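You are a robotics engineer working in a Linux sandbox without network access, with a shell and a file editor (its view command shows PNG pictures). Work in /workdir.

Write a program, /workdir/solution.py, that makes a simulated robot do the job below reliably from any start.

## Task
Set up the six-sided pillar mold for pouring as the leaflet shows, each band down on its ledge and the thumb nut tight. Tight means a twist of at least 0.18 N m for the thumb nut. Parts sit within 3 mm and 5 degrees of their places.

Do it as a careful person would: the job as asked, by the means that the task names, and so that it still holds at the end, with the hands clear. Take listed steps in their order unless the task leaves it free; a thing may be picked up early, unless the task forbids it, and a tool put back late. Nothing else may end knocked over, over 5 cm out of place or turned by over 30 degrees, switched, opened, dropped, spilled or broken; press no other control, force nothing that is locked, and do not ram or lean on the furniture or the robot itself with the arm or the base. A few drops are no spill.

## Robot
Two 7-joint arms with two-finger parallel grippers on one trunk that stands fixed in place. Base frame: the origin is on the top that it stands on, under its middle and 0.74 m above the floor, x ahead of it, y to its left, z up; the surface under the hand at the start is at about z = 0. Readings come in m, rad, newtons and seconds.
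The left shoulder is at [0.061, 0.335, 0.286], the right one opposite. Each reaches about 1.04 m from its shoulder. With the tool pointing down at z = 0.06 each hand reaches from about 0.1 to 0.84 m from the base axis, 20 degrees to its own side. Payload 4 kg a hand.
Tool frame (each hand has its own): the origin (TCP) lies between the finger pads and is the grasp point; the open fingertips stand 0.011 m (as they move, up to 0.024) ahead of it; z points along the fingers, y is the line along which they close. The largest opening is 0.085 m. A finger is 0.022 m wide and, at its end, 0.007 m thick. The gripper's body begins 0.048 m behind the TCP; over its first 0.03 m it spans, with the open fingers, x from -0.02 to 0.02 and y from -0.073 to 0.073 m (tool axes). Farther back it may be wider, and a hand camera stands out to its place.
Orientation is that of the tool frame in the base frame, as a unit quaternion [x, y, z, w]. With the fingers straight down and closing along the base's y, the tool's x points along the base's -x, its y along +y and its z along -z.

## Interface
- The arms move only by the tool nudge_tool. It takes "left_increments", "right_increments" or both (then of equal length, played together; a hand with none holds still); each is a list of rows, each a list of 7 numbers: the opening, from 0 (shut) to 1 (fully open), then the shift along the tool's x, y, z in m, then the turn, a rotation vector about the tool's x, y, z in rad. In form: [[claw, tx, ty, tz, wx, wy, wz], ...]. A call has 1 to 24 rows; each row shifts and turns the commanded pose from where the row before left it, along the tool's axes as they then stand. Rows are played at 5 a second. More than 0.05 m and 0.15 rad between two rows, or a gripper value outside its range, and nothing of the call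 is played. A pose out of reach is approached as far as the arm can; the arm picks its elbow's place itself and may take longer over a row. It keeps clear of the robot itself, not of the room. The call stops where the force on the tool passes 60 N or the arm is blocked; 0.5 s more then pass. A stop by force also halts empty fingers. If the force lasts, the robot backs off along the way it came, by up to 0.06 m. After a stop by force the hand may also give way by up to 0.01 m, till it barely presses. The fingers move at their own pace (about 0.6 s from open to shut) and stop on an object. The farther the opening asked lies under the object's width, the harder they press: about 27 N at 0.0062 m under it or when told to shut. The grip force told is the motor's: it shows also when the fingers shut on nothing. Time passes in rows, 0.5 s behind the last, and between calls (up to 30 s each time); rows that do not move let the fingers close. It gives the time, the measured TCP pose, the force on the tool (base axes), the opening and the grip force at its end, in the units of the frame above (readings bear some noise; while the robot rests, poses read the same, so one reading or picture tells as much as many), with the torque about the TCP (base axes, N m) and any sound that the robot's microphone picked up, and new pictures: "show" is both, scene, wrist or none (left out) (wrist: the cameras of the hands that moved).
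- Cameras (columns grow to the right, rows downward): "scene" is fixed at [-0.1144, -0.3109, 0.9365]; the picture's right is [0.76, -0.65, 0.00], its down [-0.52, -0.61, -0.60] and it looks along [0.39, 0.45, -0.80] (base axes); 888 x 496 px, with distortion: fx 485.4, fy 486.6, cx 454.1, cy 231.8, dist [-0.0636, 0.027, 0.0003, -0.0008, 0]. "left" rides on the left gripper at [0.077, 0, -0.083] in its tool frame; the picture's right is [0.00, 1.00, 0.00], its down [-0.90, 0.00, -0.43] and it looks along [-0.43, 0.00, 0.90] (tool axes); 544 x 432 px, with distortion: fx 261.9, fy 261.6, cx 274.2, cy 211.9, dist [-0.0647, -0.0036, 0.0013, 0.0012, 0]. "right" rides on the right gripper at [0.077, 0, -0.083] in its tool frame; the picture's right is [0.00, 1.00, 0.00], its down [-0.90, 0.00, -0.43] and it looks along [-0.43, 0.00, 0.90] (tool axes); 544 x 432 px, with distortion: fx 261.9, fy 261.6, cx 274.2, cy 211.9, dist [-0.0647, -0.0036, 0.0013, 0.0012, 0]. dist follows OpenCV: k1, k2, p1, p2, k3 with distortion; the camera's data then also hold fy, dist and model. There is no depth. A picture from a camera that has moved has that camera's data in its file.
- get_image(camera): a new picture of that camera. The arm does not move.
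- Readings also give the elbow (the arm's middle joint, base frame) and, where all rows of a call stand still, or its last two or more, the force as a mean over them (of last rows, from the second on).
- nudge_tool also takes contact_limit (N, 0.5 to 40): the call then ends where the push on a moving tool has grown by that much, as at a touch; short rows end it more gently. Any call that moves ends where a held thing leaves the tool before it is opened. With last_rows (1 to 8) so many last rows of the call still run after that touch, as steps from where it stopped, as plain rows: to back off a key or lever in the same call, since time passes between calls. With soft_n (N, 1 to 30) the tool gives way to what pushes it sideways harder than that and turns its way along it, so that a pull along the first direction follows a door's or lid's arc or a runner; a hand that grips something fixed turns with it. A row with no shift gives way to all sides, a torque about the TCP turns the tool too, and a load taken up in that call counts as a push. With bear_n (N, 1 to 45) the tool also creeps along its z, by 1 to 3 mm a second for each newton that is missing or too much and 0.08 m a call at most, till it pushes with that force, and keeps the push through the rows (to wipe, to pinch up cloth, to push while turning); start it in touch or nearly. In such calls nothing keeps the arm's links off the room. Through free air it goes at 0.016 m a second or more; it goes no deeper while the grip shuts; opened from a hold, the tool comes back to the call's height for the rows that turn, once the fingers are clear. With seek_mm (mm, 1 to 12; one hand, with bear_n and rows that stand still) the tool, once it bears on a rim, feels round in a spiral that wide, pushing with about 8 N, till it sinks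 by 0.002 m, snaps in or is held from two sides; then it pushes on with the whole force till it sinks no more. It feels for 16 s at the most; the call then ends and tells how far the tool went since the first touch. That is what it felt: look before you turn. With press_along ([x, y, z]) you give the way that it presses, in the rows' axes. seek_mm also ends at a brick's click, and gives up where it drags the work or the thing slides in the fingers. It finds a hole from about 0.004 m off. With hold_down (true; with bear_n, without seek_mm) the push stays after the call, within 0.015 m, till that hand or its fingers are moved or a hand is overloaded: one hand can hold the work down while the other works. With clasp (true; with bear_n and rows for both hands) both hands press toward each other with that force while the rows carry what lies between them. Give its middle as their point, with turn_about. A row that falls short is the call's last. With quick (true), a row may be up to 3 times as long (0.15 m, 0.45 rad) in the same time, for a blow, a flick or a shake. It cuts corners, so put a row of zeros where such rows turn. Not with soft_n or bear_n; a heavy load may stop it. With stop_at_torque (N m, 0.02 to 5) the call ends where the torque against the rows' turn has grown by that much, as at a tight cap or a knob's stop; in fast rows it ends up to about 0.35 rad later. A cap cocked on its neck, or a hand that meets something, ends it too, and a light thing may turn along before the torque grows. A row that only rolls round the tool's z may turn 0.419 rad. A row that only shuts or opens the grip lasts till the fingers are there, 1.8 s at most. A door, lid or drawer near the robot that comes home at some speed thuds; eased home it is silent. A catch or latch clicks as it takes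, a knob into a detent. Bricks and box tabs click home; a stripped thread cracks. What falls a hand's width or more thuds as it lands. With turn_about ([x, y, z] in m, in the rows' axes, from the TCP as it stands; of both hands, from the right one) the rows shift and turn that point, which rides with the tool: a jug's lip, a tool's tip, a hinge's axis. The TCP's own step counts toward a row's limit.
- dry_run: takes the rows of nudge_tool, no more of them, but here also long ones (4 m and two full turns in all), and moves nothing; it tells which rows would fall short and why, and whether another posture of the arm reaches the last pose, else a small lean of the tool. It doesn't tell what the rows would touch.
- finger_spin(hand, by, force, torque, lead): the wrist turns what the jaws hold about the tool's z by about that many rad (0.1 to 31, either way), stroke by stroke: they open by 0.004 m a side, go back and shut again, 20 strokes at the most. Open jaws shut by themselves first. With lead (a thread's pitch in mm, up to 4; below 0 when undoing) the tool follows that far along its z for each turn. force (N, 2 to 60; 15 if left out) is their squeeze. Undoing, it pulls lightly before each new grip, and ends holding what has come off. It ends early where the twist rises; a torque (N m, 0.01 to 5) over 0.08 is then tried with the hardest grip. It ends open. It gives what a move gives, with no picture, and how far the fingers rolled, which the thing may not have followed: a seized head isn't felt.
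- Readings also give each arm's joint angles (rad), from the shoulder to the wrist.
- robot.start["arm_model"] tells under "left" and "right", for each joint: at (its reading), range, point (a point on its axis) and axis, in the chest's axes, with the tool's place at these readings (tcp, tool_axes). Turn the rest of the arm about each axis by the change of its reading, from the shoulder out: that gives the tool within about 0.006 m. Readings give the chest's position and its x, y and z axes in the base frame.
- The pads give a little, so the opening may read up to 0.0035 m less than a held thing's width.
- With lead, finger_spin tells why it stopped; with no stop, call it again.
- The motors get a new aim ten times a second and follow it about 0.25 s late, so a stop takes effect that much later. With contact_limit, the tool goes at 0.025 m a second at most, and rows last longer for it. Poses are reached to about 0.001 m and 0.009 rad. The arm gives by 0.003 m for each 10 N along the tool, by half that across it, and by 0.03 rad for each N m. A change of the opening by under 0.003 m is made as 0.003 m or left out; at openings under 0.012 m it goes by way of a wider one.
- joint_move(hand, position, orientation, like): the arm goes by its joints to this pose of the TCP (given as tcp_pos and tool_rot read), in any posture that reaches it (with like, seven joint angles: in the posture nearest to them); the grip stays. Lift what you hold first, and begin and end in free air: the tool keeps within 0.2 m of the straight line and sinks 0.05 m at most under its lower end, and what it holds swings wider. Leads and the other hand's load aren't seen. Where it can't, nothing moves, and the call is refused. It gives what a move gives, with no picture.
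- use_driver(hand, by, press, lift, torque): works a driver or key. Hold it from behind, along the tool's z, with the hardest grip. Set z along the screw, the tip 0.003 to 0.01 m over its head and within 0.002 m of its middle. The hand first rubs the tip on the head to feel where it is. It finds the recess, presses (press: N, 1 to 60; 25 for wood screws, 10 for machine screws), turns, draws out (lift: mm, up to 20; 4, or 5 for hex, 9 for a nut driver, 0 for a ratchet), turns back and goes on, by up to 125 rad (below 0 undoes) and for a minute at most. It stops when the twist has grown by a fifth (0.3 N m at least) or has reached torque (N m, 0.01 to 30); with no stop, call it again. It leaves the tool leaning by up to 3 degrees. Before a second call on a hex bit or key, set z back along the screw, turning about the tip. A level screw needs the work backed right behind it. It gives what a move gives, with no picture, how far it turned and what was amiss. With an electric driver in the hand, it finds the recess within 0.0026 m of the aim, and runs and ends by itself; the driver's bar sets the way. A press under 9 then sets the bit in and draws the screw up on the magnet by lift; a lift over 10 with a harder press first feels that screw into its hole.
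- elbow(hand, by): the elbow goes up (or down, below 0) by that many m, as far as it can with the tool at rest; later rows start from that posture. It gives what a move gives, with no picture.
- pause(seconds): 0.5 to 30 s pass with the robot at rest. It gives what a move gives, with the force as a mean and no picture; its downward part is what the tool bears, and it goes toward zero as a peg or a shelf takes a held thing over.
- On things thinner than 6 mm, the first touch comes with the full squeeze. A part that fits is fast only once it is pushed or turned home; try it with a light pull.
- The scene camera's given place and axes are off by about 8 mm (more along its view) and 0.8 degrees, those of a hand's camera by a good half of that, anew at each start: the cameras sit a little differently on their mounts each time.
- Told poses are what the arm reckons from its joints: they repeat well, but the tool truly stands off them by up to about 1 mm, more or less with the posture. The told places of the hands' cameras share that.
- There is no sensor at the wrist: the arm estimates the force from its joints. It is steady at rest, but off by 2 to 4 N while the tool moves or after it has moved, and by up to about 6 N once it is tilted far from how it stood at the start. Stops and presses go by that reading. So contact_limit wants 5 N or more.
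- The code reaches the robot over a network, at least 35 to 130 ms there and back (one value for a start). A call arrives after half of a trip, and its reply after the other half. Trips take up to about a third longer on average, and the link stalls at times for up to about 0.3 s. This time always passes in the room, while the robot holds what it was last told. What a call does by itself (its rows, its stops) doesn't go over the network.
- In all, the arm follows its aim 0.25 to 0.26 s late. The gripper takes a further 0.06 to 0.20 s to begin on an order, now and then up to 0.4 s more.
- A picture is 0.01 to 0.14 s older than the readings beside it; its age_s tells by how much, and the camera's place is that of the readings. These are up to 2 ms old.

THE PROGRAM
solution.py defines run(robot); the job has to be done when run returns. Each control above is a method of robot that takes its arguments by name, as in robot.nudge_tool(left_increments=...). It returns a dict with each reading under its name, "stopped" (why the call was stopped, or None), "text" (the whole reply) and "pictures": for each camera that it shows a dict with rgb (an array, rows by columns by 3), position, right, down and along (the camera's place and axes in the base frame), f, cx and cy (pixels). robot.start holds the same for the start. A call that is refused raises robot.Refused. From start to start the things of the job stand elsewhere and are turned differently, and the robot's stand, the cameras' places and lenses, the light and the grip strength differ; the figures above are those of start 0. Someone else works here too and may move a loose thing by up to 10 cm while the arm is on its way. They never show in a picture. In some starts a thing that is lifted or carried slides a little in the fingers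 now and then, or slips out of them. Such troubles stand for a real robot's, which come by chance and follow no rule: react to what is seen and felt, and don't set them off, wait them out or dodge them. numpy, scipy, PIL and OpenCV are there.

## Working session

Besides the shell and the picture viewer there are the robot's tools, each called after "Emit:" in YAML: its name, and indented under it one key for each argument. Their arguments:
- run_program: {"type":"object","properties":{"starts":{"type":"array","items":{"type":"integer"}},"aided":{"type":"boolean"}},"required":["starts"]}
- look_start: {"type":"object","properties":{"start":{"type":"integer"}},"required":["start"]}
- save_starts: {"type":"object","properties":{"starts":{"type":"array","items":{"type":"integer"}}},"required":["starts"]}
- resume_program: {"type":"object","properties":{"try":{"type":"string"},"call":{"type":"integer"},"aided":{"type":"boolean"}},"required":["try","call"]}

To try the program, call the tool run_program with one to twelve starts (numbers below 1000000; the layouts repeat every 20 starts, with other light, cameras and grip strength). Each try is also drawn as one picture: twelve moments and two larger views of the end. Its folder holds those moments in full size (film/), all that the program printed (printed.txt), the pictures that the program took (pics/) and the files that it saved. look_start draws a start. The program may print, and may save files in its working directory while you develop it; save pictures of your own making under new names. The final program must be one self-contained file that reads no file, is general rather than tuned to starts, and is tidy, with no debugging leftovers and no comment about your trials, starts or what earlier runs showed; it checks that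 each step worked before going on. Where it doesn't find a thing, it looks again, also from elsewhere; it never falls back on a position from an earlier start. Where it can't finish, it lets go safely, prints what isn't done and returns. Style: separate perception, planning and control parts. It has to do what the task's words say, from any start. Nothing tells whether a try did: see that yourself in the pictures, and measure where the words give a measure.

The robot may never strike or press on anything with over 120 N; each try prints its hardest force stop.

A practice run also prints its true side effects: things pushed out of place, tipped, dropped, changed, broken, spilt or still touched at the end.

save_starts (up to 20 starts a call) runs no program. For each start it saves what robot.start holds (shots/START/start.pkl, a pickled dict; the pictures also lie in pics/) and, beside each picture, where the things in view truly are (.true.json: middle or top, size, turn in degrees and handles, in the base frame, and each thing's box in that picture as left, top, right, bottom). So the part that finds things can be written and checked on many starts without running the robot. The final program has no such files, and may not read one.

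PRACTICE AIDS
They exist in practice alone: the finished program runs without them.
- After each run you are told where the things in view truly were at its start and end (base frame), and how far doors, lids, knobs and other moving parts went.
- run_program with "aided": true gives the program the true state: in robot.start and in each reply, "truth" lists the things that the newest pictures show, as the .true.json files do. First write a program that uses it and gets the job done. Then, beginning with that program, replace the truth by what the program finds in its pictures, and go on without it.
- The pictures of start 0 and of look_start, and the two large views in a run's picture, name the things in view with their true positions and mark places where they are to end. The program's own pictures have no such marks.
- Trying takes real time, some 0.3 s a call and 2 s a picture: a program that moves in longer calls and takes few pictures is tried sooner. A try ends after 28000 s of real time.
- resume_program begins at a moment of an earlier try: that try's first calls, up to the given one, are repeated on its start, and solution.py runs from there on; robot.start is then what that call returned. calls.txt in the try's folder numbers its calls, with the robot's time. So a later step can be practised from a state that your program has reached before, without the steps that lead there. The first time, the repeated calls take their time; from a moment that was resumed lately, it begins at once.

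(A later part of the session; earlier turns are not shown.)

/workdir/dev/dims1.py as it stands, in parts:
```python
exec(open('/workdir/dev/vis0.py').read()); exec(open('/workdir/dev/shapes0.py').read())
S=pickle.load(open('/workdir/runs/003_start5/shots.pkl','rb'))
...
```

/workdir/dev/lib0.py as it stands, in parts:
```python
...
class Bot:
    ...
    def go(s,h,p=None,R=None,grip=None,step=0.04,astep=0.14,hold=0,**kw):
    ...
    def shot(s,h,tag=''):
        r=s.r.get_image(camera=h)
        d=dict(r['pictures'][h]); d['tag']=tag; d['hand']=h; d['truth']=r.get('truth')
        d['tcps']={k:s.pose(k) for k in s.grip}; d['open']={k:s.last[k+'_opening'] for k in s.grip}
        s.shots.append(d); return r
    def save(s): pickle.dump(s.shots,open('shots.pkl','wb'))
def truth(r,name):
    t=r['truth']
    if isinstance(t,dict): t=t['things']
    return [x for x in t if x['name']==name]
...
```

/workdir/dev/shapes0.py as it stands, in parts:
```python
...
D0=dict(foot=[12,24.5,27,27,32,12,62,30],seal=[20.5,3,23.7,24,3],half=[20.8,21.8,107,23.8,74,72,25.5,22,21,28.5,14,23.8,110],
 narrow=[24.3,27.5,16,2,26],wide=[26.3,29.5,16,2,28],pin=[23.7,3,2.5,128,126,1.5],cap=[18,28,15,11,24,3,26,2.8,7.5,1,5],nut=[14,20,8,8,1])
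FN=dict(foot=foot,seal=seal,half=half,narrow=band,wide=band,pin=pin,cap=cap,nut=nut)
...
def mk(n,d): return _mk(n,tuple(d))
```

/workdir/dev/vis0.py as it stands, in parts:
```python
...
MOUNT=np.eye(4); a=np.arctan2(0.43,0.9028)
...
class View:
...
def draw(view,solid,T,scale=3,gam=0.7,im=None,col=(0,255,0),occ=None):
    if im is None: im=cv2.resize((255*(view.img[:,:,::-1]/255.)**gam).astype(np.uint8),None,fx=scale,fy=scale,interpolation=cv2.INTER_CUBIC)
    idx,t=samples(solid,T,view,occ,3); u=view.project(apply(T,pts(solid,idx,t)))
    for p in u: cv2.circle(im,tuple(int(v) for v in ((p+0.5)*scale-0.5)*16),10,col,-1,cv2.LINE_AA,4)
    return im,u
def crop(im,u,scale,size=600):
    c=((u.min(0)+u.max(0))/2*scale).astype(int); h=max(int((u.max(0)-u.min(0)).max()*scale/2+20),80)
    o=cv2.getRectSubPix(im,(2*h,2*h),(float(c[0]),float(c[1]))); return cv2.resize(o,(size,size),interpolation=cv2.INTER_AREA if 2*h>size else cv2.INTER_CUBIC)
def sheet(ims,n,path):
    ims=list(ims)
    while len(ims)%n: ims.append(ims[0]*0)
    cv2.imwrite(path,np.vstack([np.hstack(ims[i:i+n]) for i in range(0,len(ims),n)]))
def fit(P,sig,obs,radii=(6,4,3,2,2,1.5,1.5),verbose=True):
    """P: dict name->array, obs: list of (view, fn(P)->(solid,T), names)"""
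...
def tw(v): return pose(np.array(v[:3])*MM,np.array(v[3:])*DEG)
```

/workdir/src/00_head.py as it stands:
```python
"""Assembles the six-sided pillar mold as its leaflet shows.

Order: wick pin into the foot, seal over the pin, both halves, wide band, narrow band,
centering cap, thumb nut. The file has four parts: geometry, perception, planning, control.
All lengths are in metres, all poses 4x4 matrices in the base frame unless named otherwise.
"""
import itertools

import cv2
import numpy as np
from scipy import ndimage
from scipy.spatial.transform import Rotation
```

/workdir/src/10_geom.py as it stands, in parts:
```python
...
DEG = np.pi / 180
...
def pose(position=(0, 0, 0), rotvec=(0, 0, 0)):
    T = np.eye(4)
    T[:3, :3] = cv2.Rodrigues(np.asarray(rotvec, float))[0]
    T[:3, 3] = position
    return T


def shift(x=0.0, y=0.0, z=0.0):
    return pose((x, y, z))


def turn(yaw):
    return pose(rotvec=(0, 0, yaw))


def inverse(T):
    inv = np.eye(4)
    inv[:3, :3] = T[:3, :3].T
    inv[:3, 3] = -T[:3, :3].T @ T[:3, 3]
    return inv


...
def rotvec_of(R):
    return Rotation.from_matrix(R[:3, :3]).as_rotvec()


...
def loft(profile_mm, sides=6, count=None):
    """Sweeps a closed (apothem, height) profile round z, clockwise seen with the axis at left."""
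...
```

View /workdir/view/p0.png

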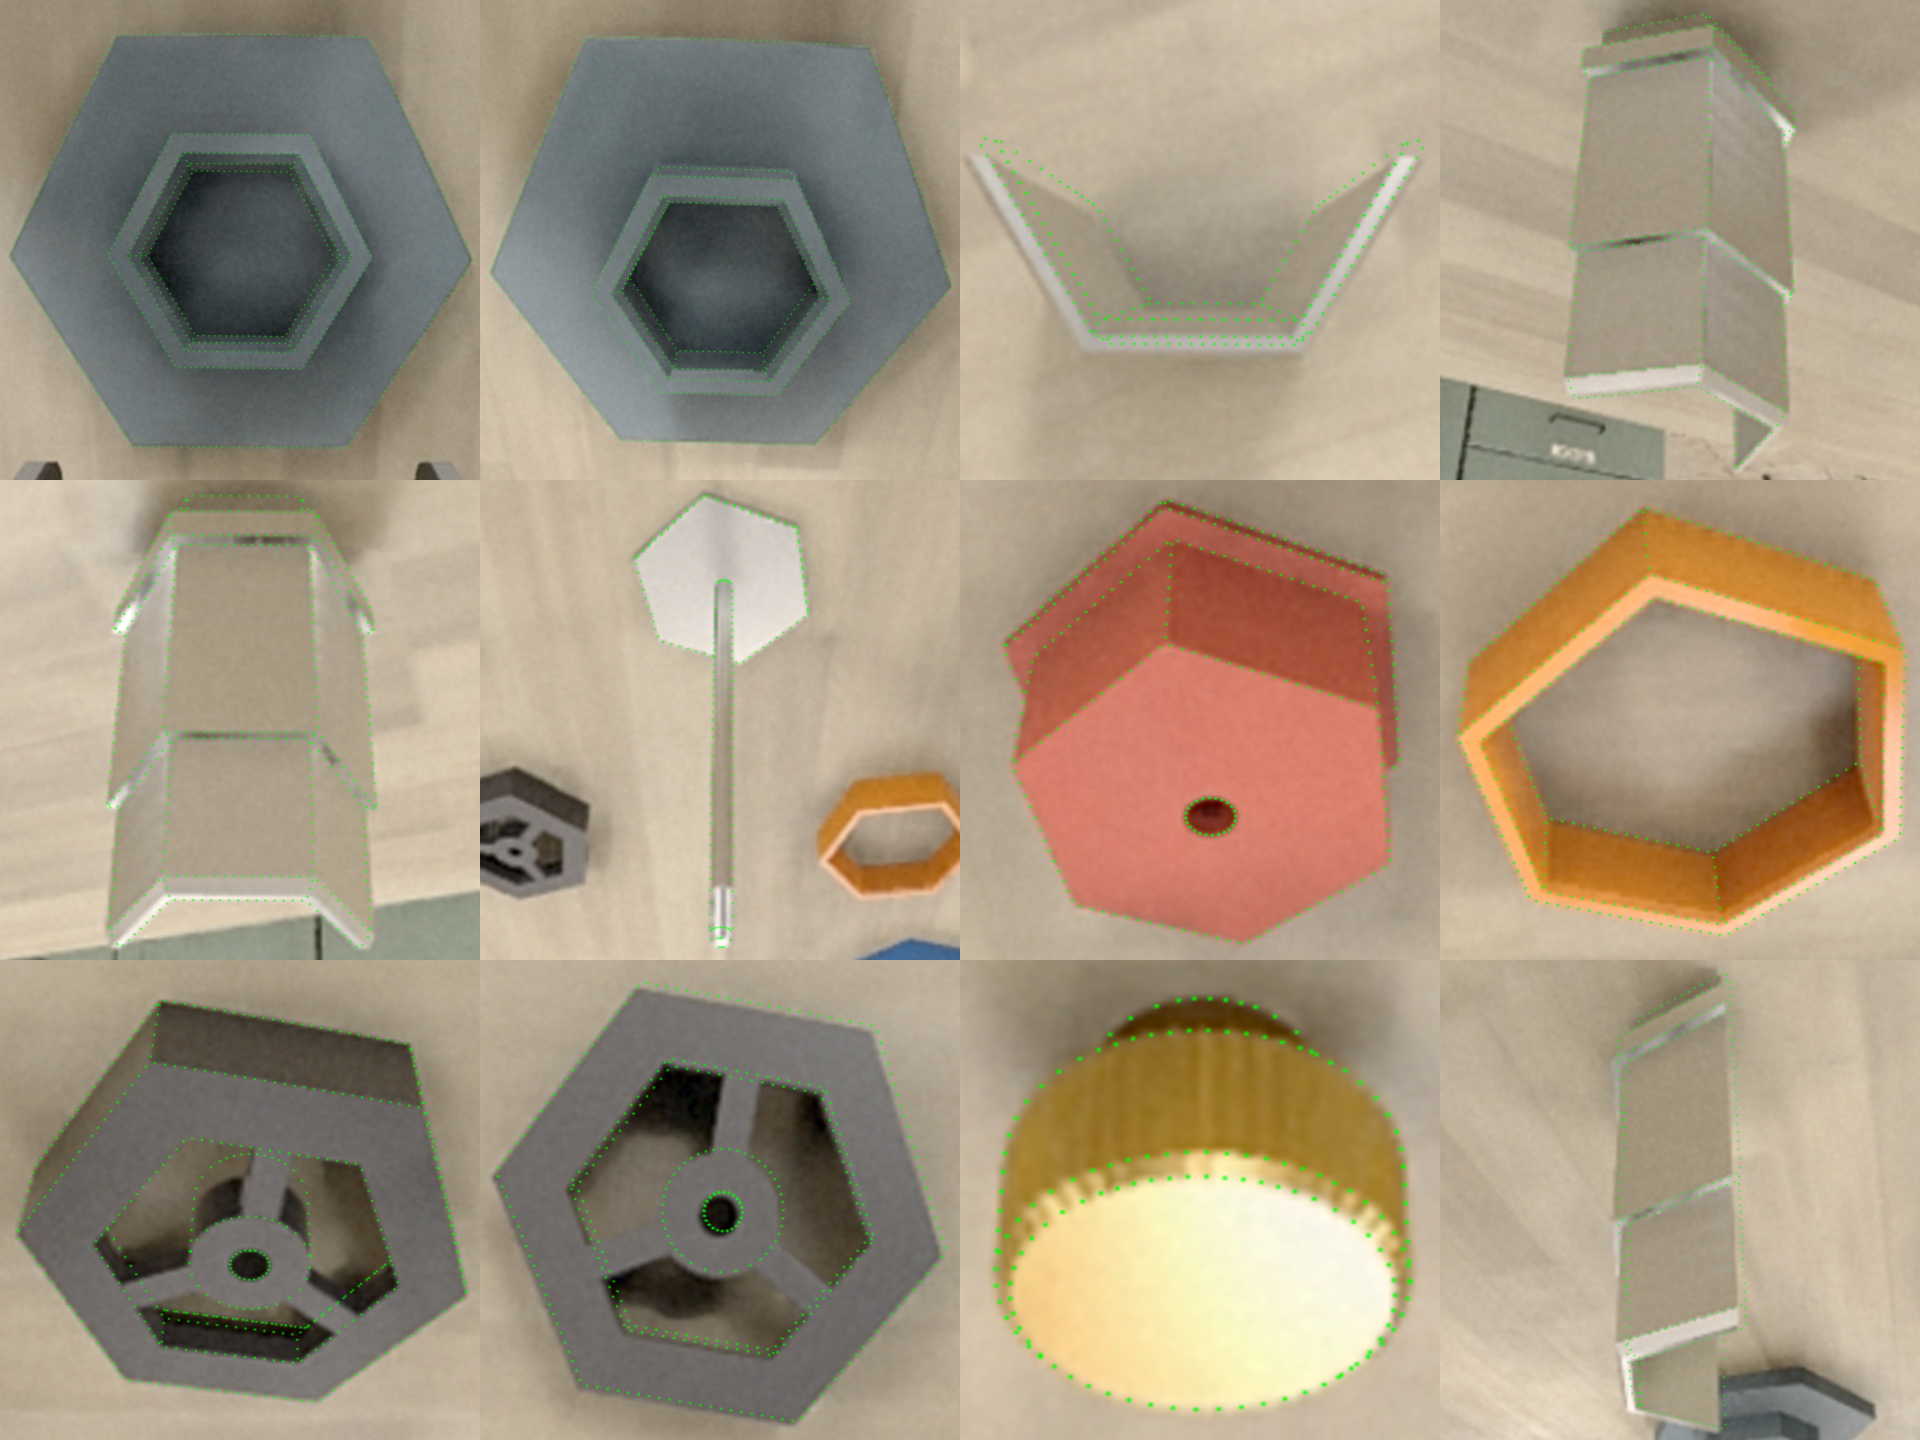

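```bash
cd /workdir; cat > dev/dims2.py <<'E'
exec(open('/workdir/dev/vis0.py').read()); exec(open('/workdir/dev/shapes0.py').read())
S=pickle.load(open('/workdir/runs/005_start13/shots.pkl','rb'))
def TT(s,h):
    T=np.eye(4); T[:3,3],T[:3,:3]=s['tcps'][h]; return T
FL=pose(rotvec=(np.pi,0,0))
def seal(d):
    a,zf,A,H,af,zq,rh=d
    return loft([(0,H),(a,H),(a,zf),(A,zf),(A,0),(af,0),(rh,zq),(0,zq)])
def half(d):
    ai,a0,zc,a1,z1,z1b,a2,z2,z2b,a3,z3,a4,H,z4,a5,a6,z6=d
    return loft([(ai,H),(a0,H),(a1,zc),(a1,z1),(a2,z1b),(a2,z2),(a3,z2b),(a3,z3),(a4,z3),(a4,z4),(a5,0),(a6,0),(ai,z6)],6,3)
FN['seal']=seal; FN['half']=half
D0.update(seal=[20.5,2.5,23.7,24,5,3,2.8],half=[20.8,21.8,107,23.6,76,75,25.6,21.5,21,28.4,14,23.6,110,1.5,22.7,22.0,2.5],narrow=[24.6,27.6,16,2,26.3],cap=[18.8,28,15,11,24,3,26,2.8,8.3,2,5.5],pin=[23.7,2,2.5,128,126,1.5])
groups=dict(seal=([3,5,6],FL@shift(0,0,-0.023),2),narrow=([10,12,13],FL@shift(0,0,-0.021),1),cap=([17,19,20],FL@shift(0,0,-0.021),1),half=([31,32,33,34,35,36,37],FL@shift(0,-0.0222,-0.105),12),pin=([41,42,43,44,45,46,47],FL@shift(0,0,-0.105),3))
V={}; P={'m':np.zeros(6)}; sig={'m':[4,4,4,.5,.5,.5]}; obs=[]; ids=[]
for k,(I,G,fx) in groups.items():
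    P[k]=np.zeros(6); sig[k]=[1,.3,1,.3,.5,.5]; P['d'+k]=D0[k]; sig['d'+k]=1e-7
    for i in I:
        V[i]=View(S[i]); P[i]=np.zeros(6); sig[i]=[.5,.5,.5,.1,.1,.1]; ids.append(i)
        obs.append((V[i],(lambda P,k=k,i=i,G=G:(mk(k,P['d'+k]),inverse(V[i].told@tw(P['m'])@tw(P[i]))@TT(S[i],'right')@G@tw(P[k]))),['m',k,'d'+k,i]))
P,sd=fit(P,sig,obs[:9],radii=(30,25,20,14,12,10,8,6,4,3)); print(P['m'])
P,sd=fit(P,sig,obs,radii=(10,8,8,6,6,4,4,3)); print(P['m'])
for k,(I,G,fx) in groups.items(): sig['d'+k]=np.ones(len(D0[k])); sig['d'+k][fx]=1e-7
P,sd=fit(P,sig,obs,radii=(8,6,6,5,4,4,3,3,2.5,2,2,2))
for k in P:
    if isinstance(k,str): print(k,P[k],sd[k] if k[0]=='d' else '')
ims=[]
for i in [3,5,13,19,20,31,33,34,35,36,37,43]:
    v,fn,_=obs[ids.index(i)]; s,T=fn(P); im,u=draw(v,s,T,4,gam=0.45 if i in(19,20) else 0.7); ims.append(crop(im,u,4,480))
sheet(ims,4,'/workdir/view/p0.png')
E
time python3 dev/dims2.py
```

```text
rms [0.63  0.41  0.566 0.503 0.52  0.565 0.41  0.619 0.515]
[ 1.072 -0.092  1.923  0.278  0.024 -1.168]
rms [0.51  0.406 0.448 0.361 0.428 0.462 0.451 0.631 0.49  0.592 0.497 0.428 0.517 0.508 0.464 0.407 0.43  0.474 0.492 0.518 0.56  0.547 0.509]
[ 0.531  0.366  2.606  0.614  0.527 -1.161]
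rms [0.316 0.288 0.238 0.245 0.28  0.263 0.266 0.32  0.335 0.311 0.267 0.296 0.262 0.264 0.379 0.28  0.241 0.271 0.324 0.294 0.355 0.348 0.332]
m [ 0.581 -0.176  3.174  0.396  0.488 -0.986] 
seal [-2.446  0.053  1.156  0.975  0.719 -0.809] 
dseal [20.104  2.703 23.7   23.072  5.214  3.257  2.793] [0.051 0.036 0.    0.082 0.033 0.145 0.055]
narrow [-2.126  0.213  1.06  -0.506  0.41  -0.483] 
dnarrow [24.218 27.6   14.912  1.847 26.076] [0.024 0.    0.027 0.059 0.023]
cap [ 0.63   0.15   0.862  0.258 -2.167 -0.499] 
dcap [18.492 28.    14.249 10.8   23.959  3.035 25.413  3.489  8.297  2.822  5.216] [0.027 0.    0.084 0.088 0.037 0.09  0.028 0.054 0.03  0.11  0.039]
half [-1.153  0.456  0.894 -0.031  0.725 -0.361] 
dhalf [ 20.052  20.097 107.342  21.852  75.697  76.198  25.794  21.91   21.89   28.119  13.793  22.831 110.      0.11   22.773  21.706   1.769] [0.067 0.204 0.078 0.065 0.07  0.072 0.061 0.074 0.072 0.075 0.062 0.071 0.    0.061 0.073 0.077 0.141]
pin [-0.688 -0.501  0.255 -0.066  0.446  0.129] 
dpin [ 23.523   2.611   2.616 128.    125.512   1.387] [0.073 0.051 0.026 0.    0.358 0.781]
real	0m6.992s
user	0m12.704s
sys	0m0.345s
```

View /workdir/view/p0.png

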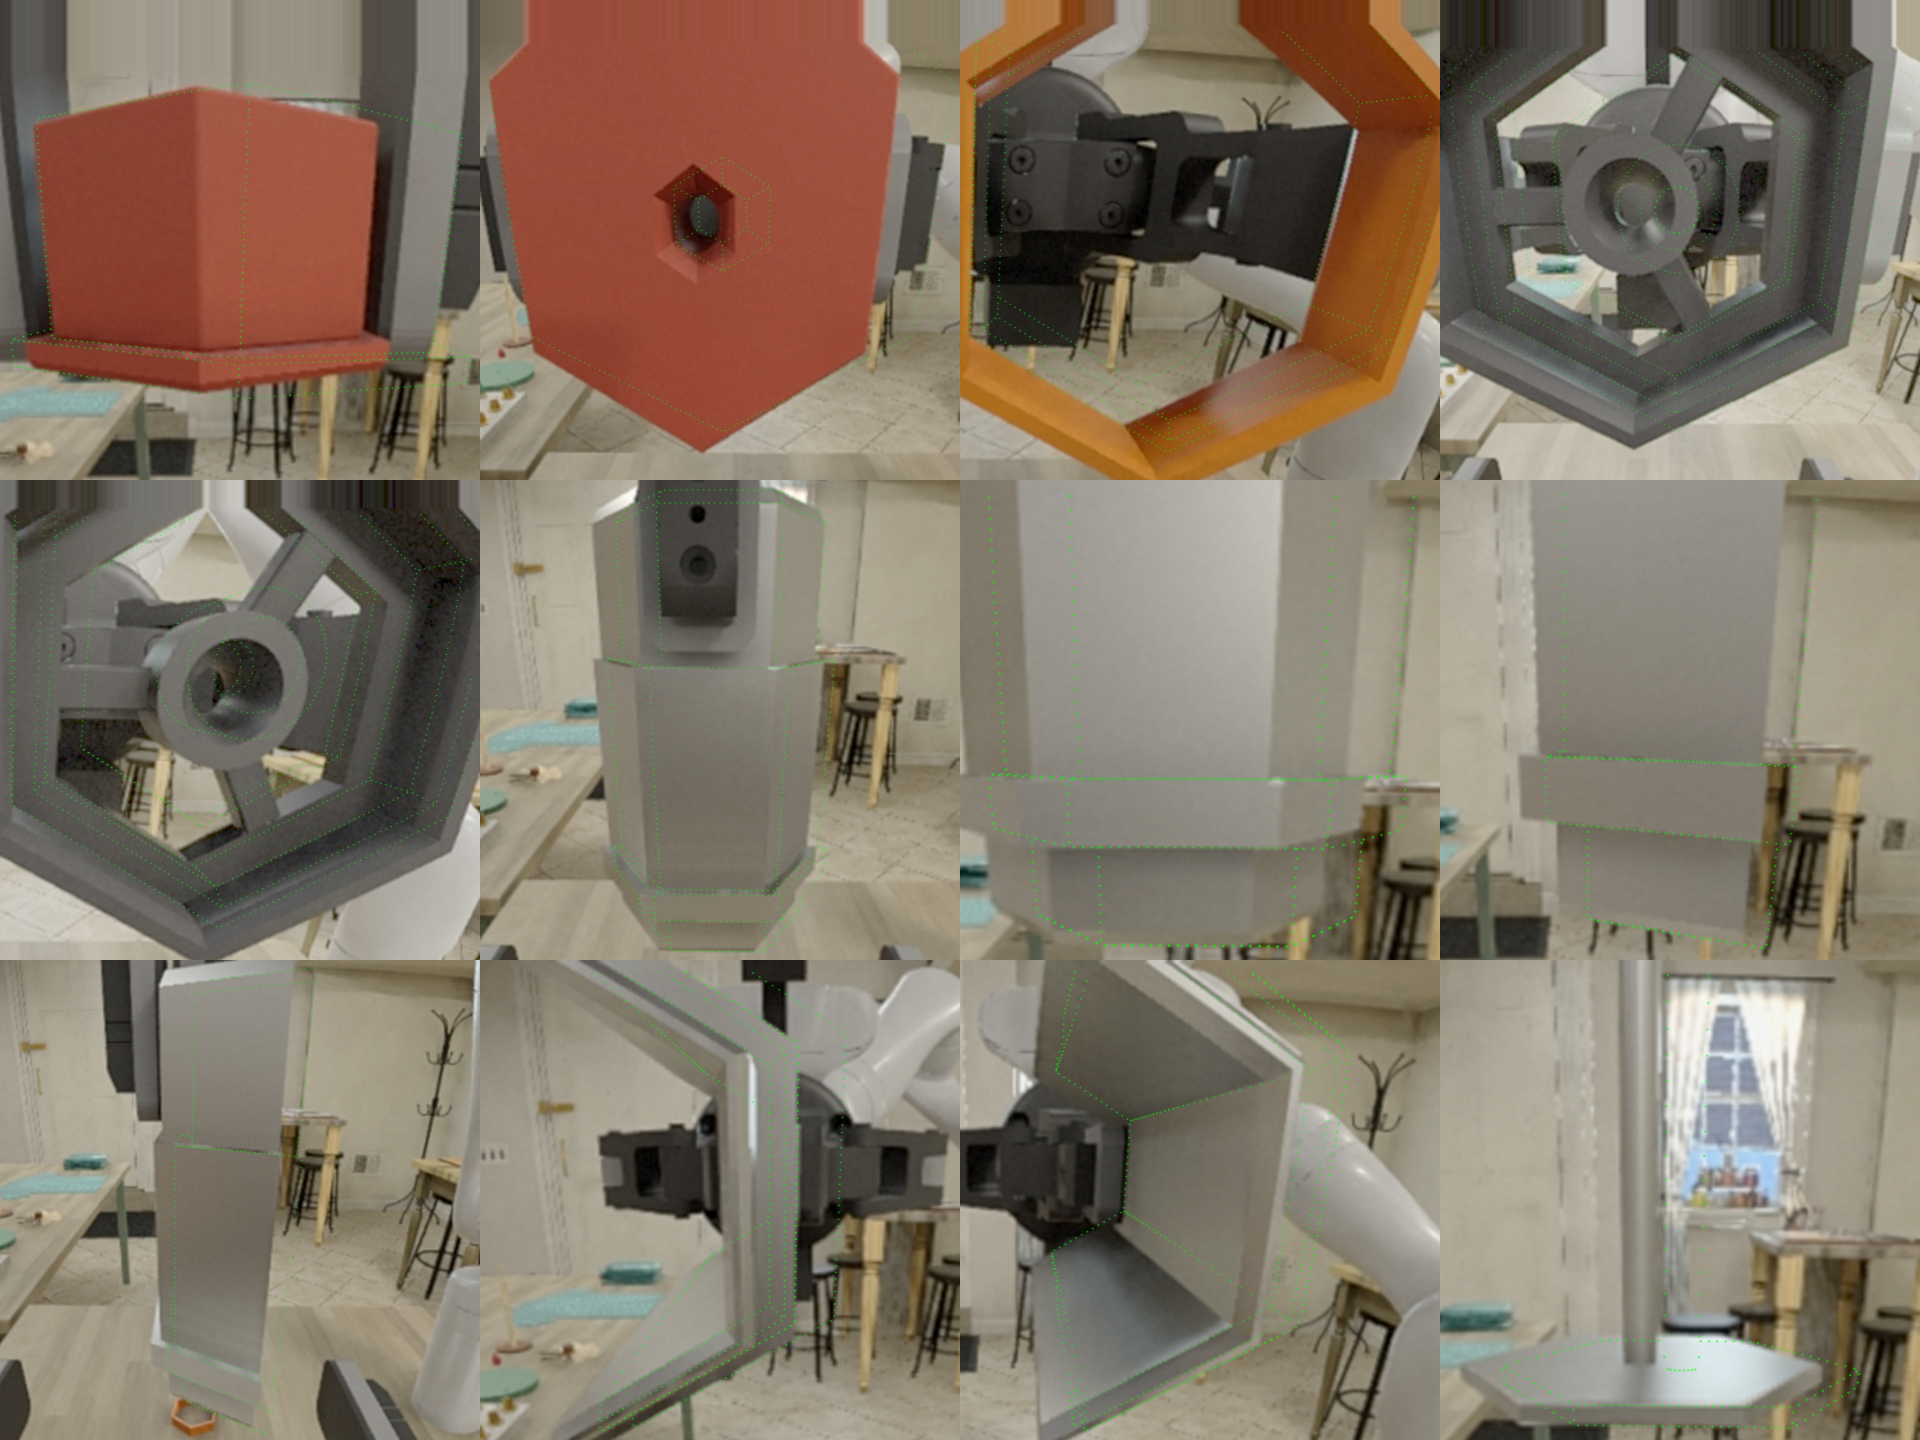

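```bash
cd /workdir; sed -i "s/P={'m':np.zeros(6)}/P={'m':np.array([5.5,0,1,0,0,0.])}/; s/radii=(30,25,20,14,12,10,8,6,4,3)/radii=(16,14,12,10,8,6,4,3)/; s/FL@shift(0,0,-0.023)/FL@shift(0,0,-0.022)/" dev/dims2.py; python3 dev/dims2.py
```

```text
rms [0.631 0.431 0.73  0.223 0.648 0.592 0.403 0.632 0.522]
[ 5.272 -0.491  1.946  0.336 -0.114 -0.179]
rms [0.554 0.463 0.366 0.212 0.481 0.537 0.386 0.53  0.587 0.442 0.42  0.301 0.332 0.438 0.477 0.437 0.389 0.367 0.557 0.502 0.405 0.327 0.306]
[ 5.319 -3.     2.868 -0.391  0.053 -0.222]
rms [0.315 0.303 0.292 0.188 0.319 0.287 0.292 0.323 0.339 0.189 0.202 0.198 0.209 0.188 0.234 0.195 0.256 0.259 0.241 0.259 0.28  0.247 0.239]
m [ 5.324 -2.583  2.431 -0.347  0.043 -0.231] 
seal [ 0.436  0.028  1.414 -0.985  1.803 -0.258] 
dseal [20.848  2.63  23.7   23.707  4.857  1.36   2.645] [0.123 0.045 0.    0.167 0.033 0.303 0.04 ]
narrow [ 0.615 -0.347  3.165 -0.342  0.555  0.373] 
dnarrow [23.892 27.6   15.974  0.797 25.995] [0.02  0.    0.025 0.074 0.029]
cap [-0.541  0.011  0.937 -1.19   3.527  0.409] 
dcap [18.641 28.    14.622 10.799 24.015  1.483 26.54   3.086  8.496 -0.707  5.764] [0.024 0.    0.085 0.076 0.029 0.098 0.035 0.062 0.018 0.083 0.019]
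half [ 0.048  0.293  1.293  0.159 -0.614  0.347] 
dhalf [ 20.808  22.533 106.939  23.933  76.291  76.092  25.932  22.104  22.205  28.483  14.139  23.914 110.      2.106  22.885  22.068   2.832] [0.038 0.102 0.045 0.029 0.049 0.052 0.025 0.056 0.052 0.039 0.048 0.038 0.    0.049 0.041 0.039 0.074]
pin [ 0.334  0.014  1.447  0.028 -0.211 -0.613] 
dpin [ 23.671   2.634   2.496 128.    126.137   1.326] [0.052 0.039 0.019 0.    0.363 0.728]
```

View /workdir/view/p0.png

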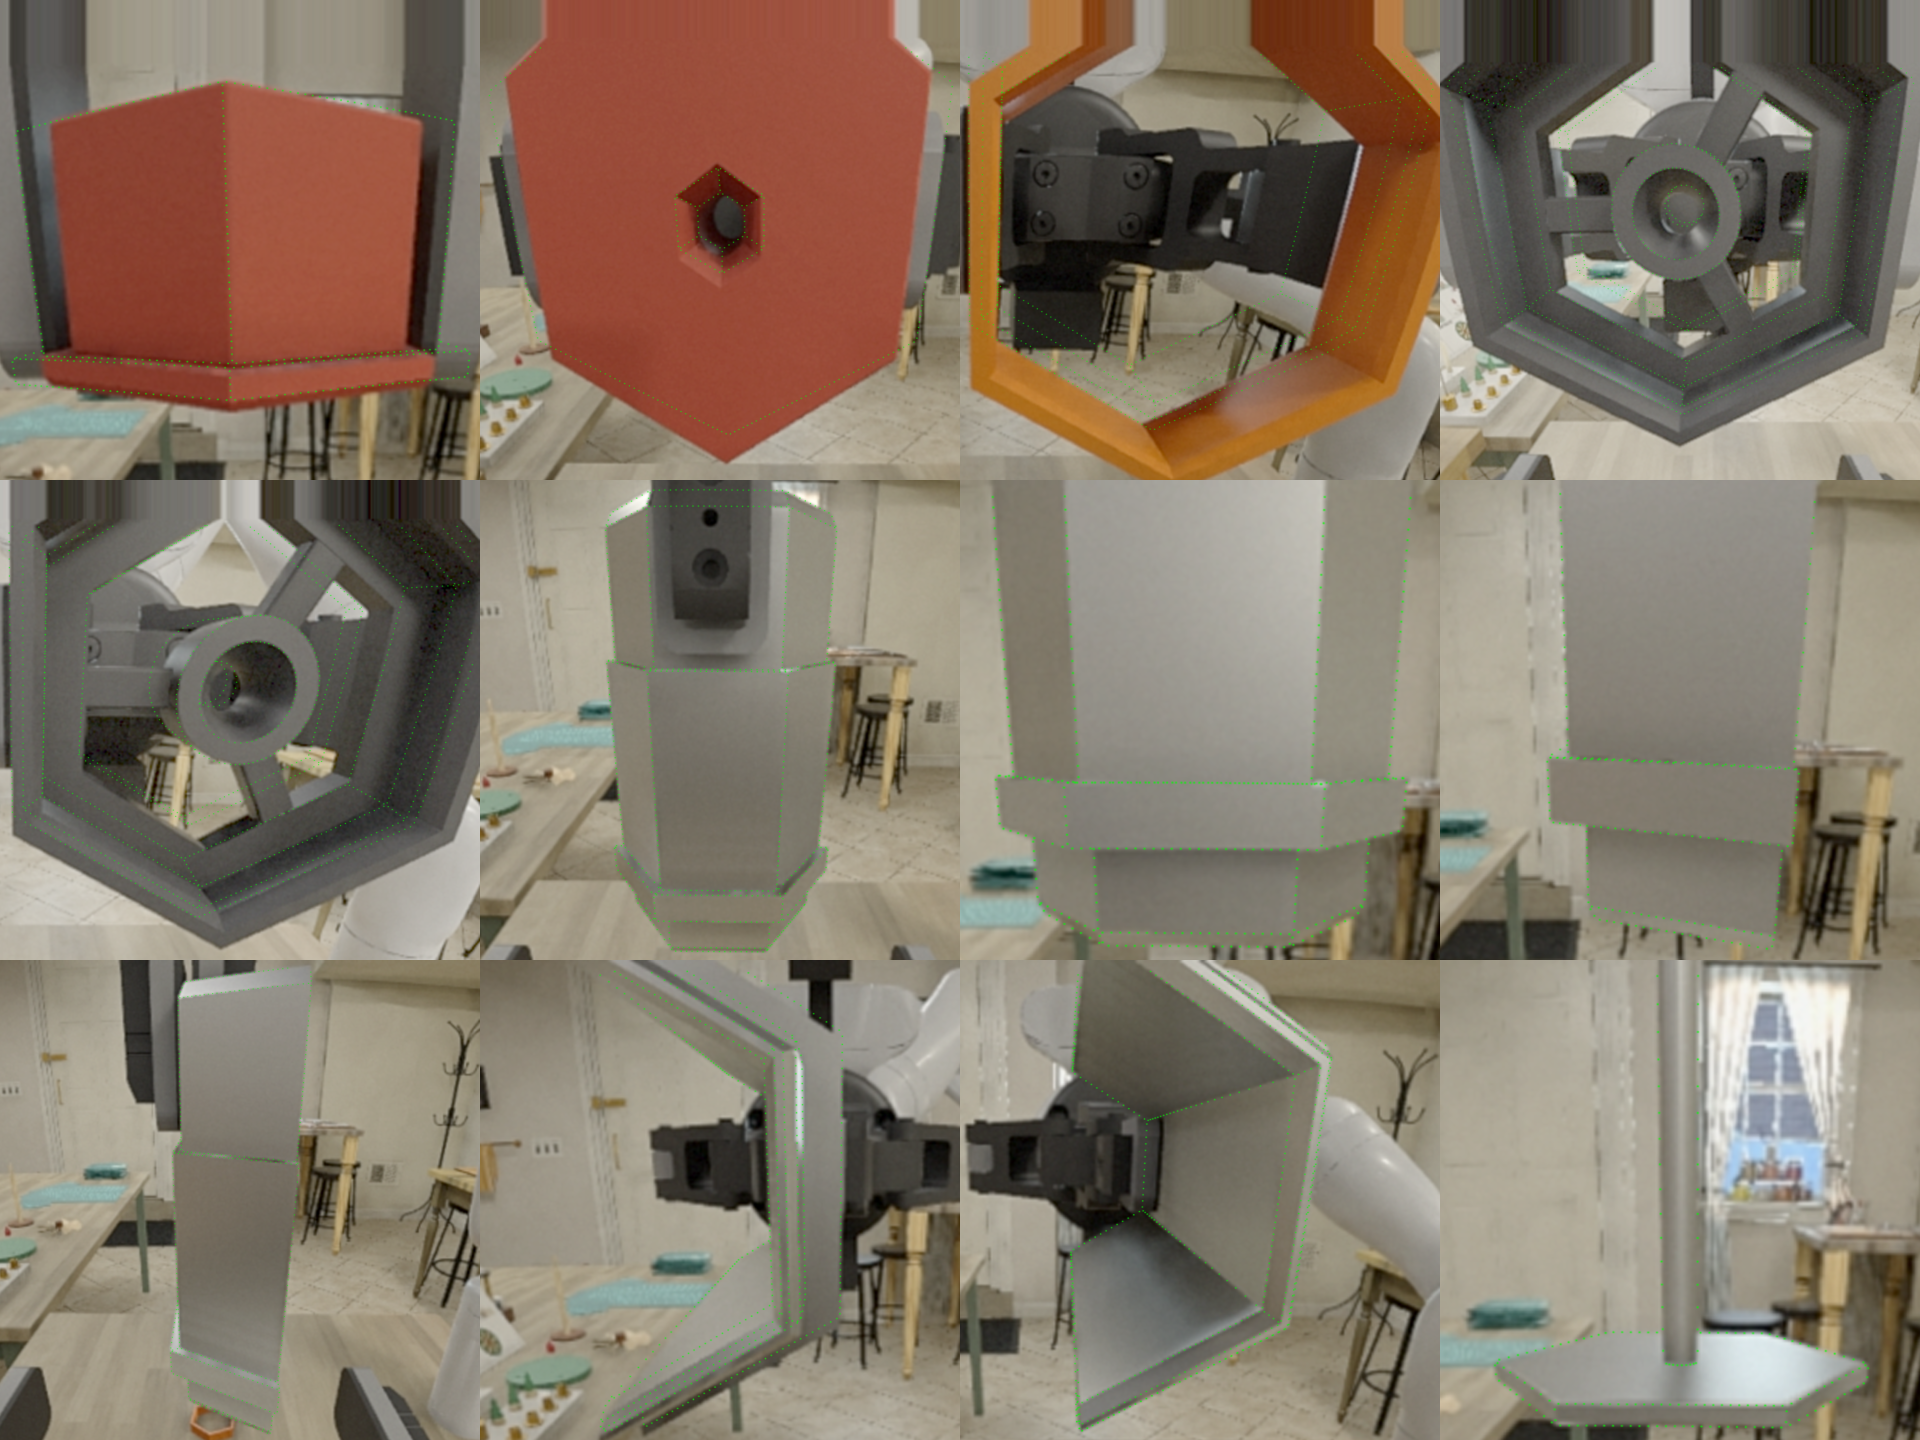

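```bash
cd /workdir; cat dev/lib0.py > solution.py; cat >> solution.py <<'E'
def frame(z,x):
    z=np.array(z,float); z/=np.linalg.norm(z); x=np.array(x,float); x-=z*(x@z); x/=np.linalg.norm(x)
    return np.array([x,np.cross(z,x),z]).T
def run(robot):
    b=Bot(robot)
    c=np.array(truth(robot.start,'mold foot')[0]['centre'])
    for h,sg in (('left',1),('right',-1)):
        b.go(h,[0.36,sg*0.4,0.36]); b.go(h,None,frame([0,0,-1],[0,-sg,0]))
    for h,sg in (('left',1),('right',-1)):
        phi=np.arctan2(c[1]-sg*0.33,c[0]-0.06)
        for z,dx,azs in ((0.16,0.03,(-120,-60,0,60,120)),(0.25,0.0,(90,0,-90)),(0.16,0.0,(-90,-30,30,90))):
            for a in azs:
                az=phi+np.radians(a); R=frame([0,0,-1],[np.cos(az),np.sin(az),0])
                b.go(h,np.array([c[0],c[1],z])-R[:,0]*dx,R,hold=1); b.shot(h,'foot')
        for a,t in ((60,20),(0,25),(0,-15),(-60,20)):
            az=phi+np.radians(a); R=frame([0,0,-1],[np.cos(az),np.sin(az),0])@Rot.from_rotvec([0,np.radians(t),0]).as_matrix()
            b.go(h,np.array([c[0],c[1],0.03])-R[:,2]*0.15,R,hold=1); b.shot(h,'foot')
        b.go(h,None,frame([0,0,-1],[np.cos(phi),np.sin(phi),0]))
        b.go(h,[0.36,sg*0.4,0.36])
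    b.save()
E
```

```text
(no output)
```

Emit:
run_program:
  starts: [17]
  aided: true

```text
start 17: the program ran to its end; ended at 102 s after 72 calls; force stops 0; side effects: none; picture: runs/006_start17/film.png
truly, at the start (base frame, m): mold foot middle [0.362, 0.013, 0.015], turned -22.0 degrees; wick pin middle [0.377, 0.42, 0.064], turned 175.0 degrees; mold seal middle [0.193, 0.236, 0.012], turned 74.0 degrees; mold half middle [0.376, 0.236, 0.055], turned 87.0 degrees; mold half middle [0.188, 0.132, 0.055], turned 137.0 degrees; wide band middle [0.183, 0.032, 0.008], turned -81.0 degrees; narrow band middle [0.195, -0.154, 0.008], turned -48.0 degrees; centering cap middle [0.306, 0.185, 0.008], turned -3.0 degrees; thumb nut middle [0.347, -0.15, 0.01], turned 81.0 degrees; leaflet middle [0.579, -0.021, 0.133], turned -88.0 degrees
truly, at the end (base frame, m): mold foot middle [0.362, 0.013, 0.015], turned -22.0 degrees; wick pin middle [0.377, 0.42, 0.064], turned 175.0 degrees; mold seal middle [0.193, 0.236, 0.012], turned 74.0 degrees; mold half middle [0.376, 0.236, 0.055], turned 87.0 degrees; mold half middle [0.188, 0.132, 0.055], turned 137.0 degrees; wide band middle [0.183, 0.032, 0.008], turned -81.0 degrees; narrow band middle [0.195, -0.154, 0.008], turned -48.0 degrees; centering cap middle [0.306, 0.185, 0.008], turned -3.0 degrees; thumb nut middle [0.347, -0.15, 0.01], turned 81.0 degrees
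0.08] F [-0.2, -1.3, 1.4] op 0.0851 0.0
left t 35.2 err [-0.6  0.1 -0.1] [-0.11 -0.04  0.18] F [-2.2, -2.6, 0.5] op 0.0851 0.1
left t 37.6 err [0.2 0.2 0. ] [-0.09  0.07  0.11] F [0.0, -1.9, -0.2] op 0.0851 0.1
left t 40.0 err [-0.5  0.3  0.2] [ 0.26  0.19 -0.16] F [-0.6, -3.7, 1.7] op 0.0851 0.1
left t 42.4 err [-0.2  0.5  0. ] [-0.11 -0.04  0.18] F [1.4, -2.2, -0.1] op 0.0851 0.0
left t 44.2 err [-0.4  0.1  0.9] [-0.19  0.03  0.  ] F [0.6, -2.1, -0.5] op 0.0851 0.1
left t 46.8 err [-0.5 -0.3 -0. ] [ 0.02 -0.27  0.08] F [-0.7, -1.4, 0.2] op 0.0851 0.1
left t 48.8 err [-0.5  0.  -0.5] [-0.06  0.03 -0.17] F [-0.2, -1.3, -0.8] op 0.0851 0.0
left t 51.4 err [-0.2  0.1  0.6] [ 0.06 -0.2   0.32] F [-0.4, -2.3, 1.5] op 0.0851 0.0
left t 53.8 err [ 0.1 -0.   0.7] [ 0.02 -0.26  0.23] F [0.2, -2.8, 0.1] op 0.0851 0.1
left t 56.5 err [-1.4  0.4  0.9] [ 0.02 -0.26  0.23] F [-0.3, -1.3, -1.5] op 0.0851 0.1
right t 61.7 err [-0.9 -0.5 -0.5] [ 0.09 -0.07  0.01] F [-0.3, -2.2, -0.8] op 0.0851 0.0
right t 64.1 err [-0.6 -0.1  0.3] [ 0.21 -0.25  0.11] F [-0.5, -1.3, -0.2] op 0.0851 0.0
right t 66.5 err [-0.5 -0.3 -0.2] [-0.11 -0.3   0.14] F [-0.5, -1.1, 0.7] op 0.0851 0.0
right t 68.9 err [-0.5 -0.2  0.1] [-0.07 -0.09  0.01] F [0.8, -0.9, 0.6] op 0.0851 0.0
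right t 71.3 err [-0.7 -0.2 -0.3] [ 0.1  -0.13  0.23] F [-0.1, -0.9, -0.2] op 0.0851 0.1
right t 72.9 err [-0.8  0.3  0.5] [ 0.11 -0.04  0.04] F [-0.8, -1.1, 0.0] op 0.0851 0.0
right t 76.1 err [-1.   0.1  0.1] [-0.06 -0.15  0.03] F [0.9, -0.6, -0.1] op 0.0851 0.1
right t 79.3 err [-0.3  0.4  0.2] [-0.17  0.19 -0.  ] F [0.5, -2.3, -0.8] op 0.0851 0.1
right t 80.7 err [-0.6 -0.3 -0.6] [-0.17  0.19  0.04] F [0.9, -1.2, -0.5] op 0.0851 0.1
right t 83.1 err [-0.5 -0.2 -0.4] [-0.23 -0.04  0.  ] F [-0.7, -1.5, -0.9] op 0.0851 0.0
right t 85.5 err [-0.2 -0.1 -0.1] [-0.02 -0.16  0.08] F [-1.0, -0.4, -0.3] op 0.0851 0.1
right t 87.9 err [-0.4 -0.7  0.2] [-0.08 -0.21  0.04] F [-0.6, -1.4, -0.4] op 0.0851 0.0
right t 89.8 err [-0.2 -0.3  0.4] [-0.06 -0.27  0.16] F [-0.3, -1.6, -0.4] op 0.0851 0.0
right t 92.2 err [-0.6  0.2  0.2] [-0.09 -0.16  0.09] F [-0.6, -1.2, 0.3] op 0.0851 0.0
right t 94.3 err [-0.9  0.3  0. ] [-0.05  0.11  0.2 ] F [0.9, -1.1, -0.2] op 0.0851 0.0
right t 96.9 err [-0.3 -0.6 -0.1] [ 0.1  -0.03  0.19] F [-1.6, -2.0, -0.5] op 0.0851 0.0
right t 99.1 err [-1.1 -0.   0.2] [-0.1  -0.05  0.03] F [0.2, -1.8, -0.7] op 0.0851 0.0
right t 102.2 err [-0.6 -0.5  1.4] [ 0.05 -0.1  -0.12] F [0.0, -1.1, -1.1] op 0.0851 0.0
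```

```bash
cd /workdir; cat > dev/cal1.py <<'E'
exec(open('/workdir/dev/vis0.py').read()); exec(open('/workdir/dev/shapes0.py').read())
S=pickle.load(open('/workdir/runs/006_start17/shots.pkl','rb'))
def TT(s,h):
    T=np.eye(4); T[:3,3],T[:3,:3]=s['tcps'][h]; return T
V=[View(s) for s in S]
T0=shift(0.362,0.013)@turn(-22*DEG)
P={'left':np.zeros(6),'right':np.zeros(6),'foot':np.zeros(6),'d':[12,24.4,27,26.4,31.2,12,62,30],'K':np.zeros(8)}
sig={'left':[4,4,4,.5,.5,.5],'right':[4,4,4,.5,.5,.5],'foot':[.5,.5,1e-7,1e-7,1e-7,.5],'d':1e-7,'K':1e-7}
obs=[]
for i,s in enumerate(S):
    h=s['hand']; P[i]=np.zeros(6); sig[i]=[.5,.5,.5,.03,.03,.03]
    def fn(P,h=h,i=i):
        C=V[i].told@tw(P[h]); J=tw(P[i]); C=C.copy(); C[:3,3]+=J[:3,3]; C[:3,:3]=J[:3,:3]@C[:3,:3]
        return mk('foot',P['d']),inverse(C)@T0@tw(P['foot'])
    obs.append((V[i],fn,[h,'foot','d',i,'K']))
P,sd=fit(P,sig,obs,radii=(14,12,10,8,6,4,3),verbose=False)
sig['d']=[1,1,1,1,1,1,1,1]
P,sd=fit(P,sig,obs,radii=(3,2.5,2,2,1.5,1.5,1.5))
for k in P:
    if isinstance(k,str): print(k,P[k],sd[k])
for i,s in enumerate(S):
    C=TT(s,s['hand'])@MOUNT
    print(s['hand'],P[i],(C[:3,3]-V[i].told[:3,3])*1000,rotvec_of(C[:3,:3]@V[i].told[:3,:3].T)/DEG)
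sig['K']=[3,3,3,3,.01,.01,.001,.001]
P,sd=fit(P,sig,obs,radii=(2,2,1.5,1.5,1.5))
for k in P:
    if isinstance(k,str): print(k,P[k],sd[k])
E
python3 dev/cal1.py
```

```text
rms [0.185 0.184 0.194 0.208 0.205 0.228 0.229 0.227 0.2   0.22  0.197 0.211 0.191 0.186 0.219 0.185 0.304 0.296 0.255 0.22  0.219 0.243 0.249 0.23  0.259 0.266 0.254 0.232 0.239 0.215 0.222 0.292]
left [ 0.449  3.446  4.968  0.554  0.165 -0.213] [0.329 0.364 0.755 0.067 0.089 0.173]
right [-0.535 -1.106  5.541  0.51  -0.592  0.162] [0.398 0.402 0.751 0.079 0.102 0.175]
foot [ 0.18  -0.453  0.     0.     0.     0.472] [0.1   0.1   0.    0.    0.    0.185]
d [12.921 24.383 25.694 26.203 31.142 12.851 61.688 29.602] [0.33  0.076 0.304 0.078 0.092 0.294 0.179 0.292]
K [0. 0. 0. 0. 0. 0. 0. 0.] [0. 0. 0. 0. 0. 0. 0. 0.]
left [-0.746  0.261  0.044  0.008 -0.004  0.004] [-0.229  0.802 -1.125] [-0.045 -0.001 -0.077]
left [-0.325 -0.075 -0.529  0.001 -0.006  0.002] [-0.26  0.78 -1.4 ] [-0.061  0.042 -0.079]
left [ 0.031  0.356 -0.879  0.002 -0.006 -0.005] [ 0.09   0.9   -1.442] [ 0.016 -0.049 -0.029]
left [ 0.302  0.374 -0.251 -0.003 -0.009  0.003] [-0.229  0.74  -1.191] [-0.066 -0.105  0.053]
left [-0.259  0.984 -0.355  0.007 -0.003  0.   ] [-0.073  1.12  -1.277] [-0.055  0.036  0.007]
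left [ 0.078  0.084  1.007 -0.003 -0.003 -0.001] [ 0.033  0.908 -0.958] [ 0.023 -0.05  -0.044]
left [-0.634  0.475  0.324  0.009  0.009 -0.006] [ 0.07   0.914 -1.061] [-0.057 -0.007 -0.007]
left [-0.134  0.899  0.171  0.017 -0.003  0.007] [-0.203  0.922 -1.286] [-0.078 -0.016 -0.082]
left [-0.596  0.091  0.21  -0.007  0.002  0.003] [-0.243  0.865 -1.443] [ 0.019  0.006 -0.019]
left [-0.252  0.097 -0.372  0.009  0.007  0.002] [-0.138  0.827 -1.105] [-0.008 -0.026  0.025]
left [ 0.228  0.414  0.252  0.003 -0.022  0.003] [ 0.089  0.789 -1.45 ] [-0.003  0.059 -0.066]
left [ 0.165  0.78   0.589  0.013 -0.01  -0.001] [-0.181  0.743 -1.158] [ 0.052 -0.067  0.008]
left [-0.457  0.524 -0.708 -0.     0.011 -0.004] [-0.015  0.992 -1.126] [ 0.007 -0.004 -0.058]
left [-0.338  0.57  -0.76   0.014  0.011 -0.   ] [ 0.07   0.663 -1.333] [-0.084 -0.016  0.009]
left [ 0.408 -0.613  1.046 -0.016 -0.021 -0.003] [-0.047  0.867 -1.423] [-0.073  0.006 -0.016]
left [-0.211  0.567 -0.7    0.012 -0.004 -0.002] [-0.035  0.931 -1.161] [-0.062  0.004 -0.051]
right [-1.269 -2.21   3.856 -0.021  0.02   0.006] [2.02  0.406 0.31 ] [-0.008  0.07   0.01 ]
right [-1.185 -0.883 -1.604 -0.01   0.008 -0.001] [1.557 0.779 0.775] [ 0.02  -0.089  0.073]
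right [ 0.467 -0.619 -0.805 -0.003 -0.011 -0.003] [1.405 0.778 0.852] [ 0.006 -0.022 -0.065]
right [-0.193 -0.264 -1.184 -0.005 -0.003 -0.001] [1.448 0.856 0.975] [-0.1    0.062  0.024]
right [ 0.982 -1.893 -0.854 -0.025 -0.018  0.   ] [1.369 0.523 0.961] [ 0.026 -0.    -0.071]
right [ 1.59  -1.703  0.741 -0.034 -0.033 -0.003] [1.518 0.692 0.954] [ 0.024 -0.007 -0.089]
right [-0.003  0.381  0.738  0.01  -0.002 -0.002] [1.831 1.003 0.877] [-0.022  0.016 -0.095]
right [ 1.513  1.735 -0.127  0.032 -0.03  -0.012] [1.56  0.564 0.764] [-0.076  0.07  -0.02 ]
right [-0.632 -1.973  0.385 -0.027  0.002  0.005] [1.596 0.705 0.564] [-0.029  0.041 -0.053]
right [ 2.279  0.543  1.203  0.013 -0.033 -0.001] [1.906 0.641 0.549] [ 0.008  0.086 -0.069]
right [-0.213  0.911  0.299  0.02  -0.008  0.003] [1.133 0.835 0.621] [-0.051 -0.079  0.048]
right [ 0.143 -1.068  0.266 -0.013  0.002 -0.   ] [1.666 0.764 0.611] [-0.078 -0.    -0.064]
right [-0.101 -0.005 -1.449 -0.005 -0.007  0.003] [1.54  0.729 0.82 ] [ 0.106 -0.008 -0.045]
right [-0.096  1.087 -1.811  0.003  0.005  0.001] [1.401 1.066 0.883] [ 0.006  0.002 -0.089]
right [ 0.8    1.9    0.539  0.014 -0.007 -0.002] [1.919 1.02  0.647] [0.043 0.083 0.008]
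right [-1.342 -1.236 -1.148 -0.013  0.022  0.   ] [1.676 0.796 0.439] [-0.076 -0.065  0.004]
rms [0.179 0.182 0.198 0.197 0.19  0.215 0.228 0.222 0.193 0.205 0.19  0.202 0.194 0.189 0.215 0.174 0.295 0.282 0.25  0.213 0.227 0.241 0.247 0.229 0.23  0.287 0.242 0.227 0.228 0.212 0.223 0.279]
left [ 0.149  3.553  5.608  0.775  0.013 -0.288] [0.349 0.462 0.796 0.227 0.199 0.173]
right [-1.26  -1.484  6.239  0.619 -0.626  0.082] [0.413 0.481 0.792 0.227 0.202 0.175]
foot [ 0.225 -0.446  0.     0.     0.     0.545] [0.1   0.1   0.    0.    0.    0.184]
d [13.018 24.396 25.704 26.219 31.163 12.768 61.764 29.583] [0.335 0.119 0.311 0.123 0.145 0.299 0.293 0.3  ]
K [-0.141 -1.248 -1.107 -1.006  0.002  0.004  0.     0.001] [1.215 1.159 0.952 1.159 0.006 0.008 0.001 0.001]
```

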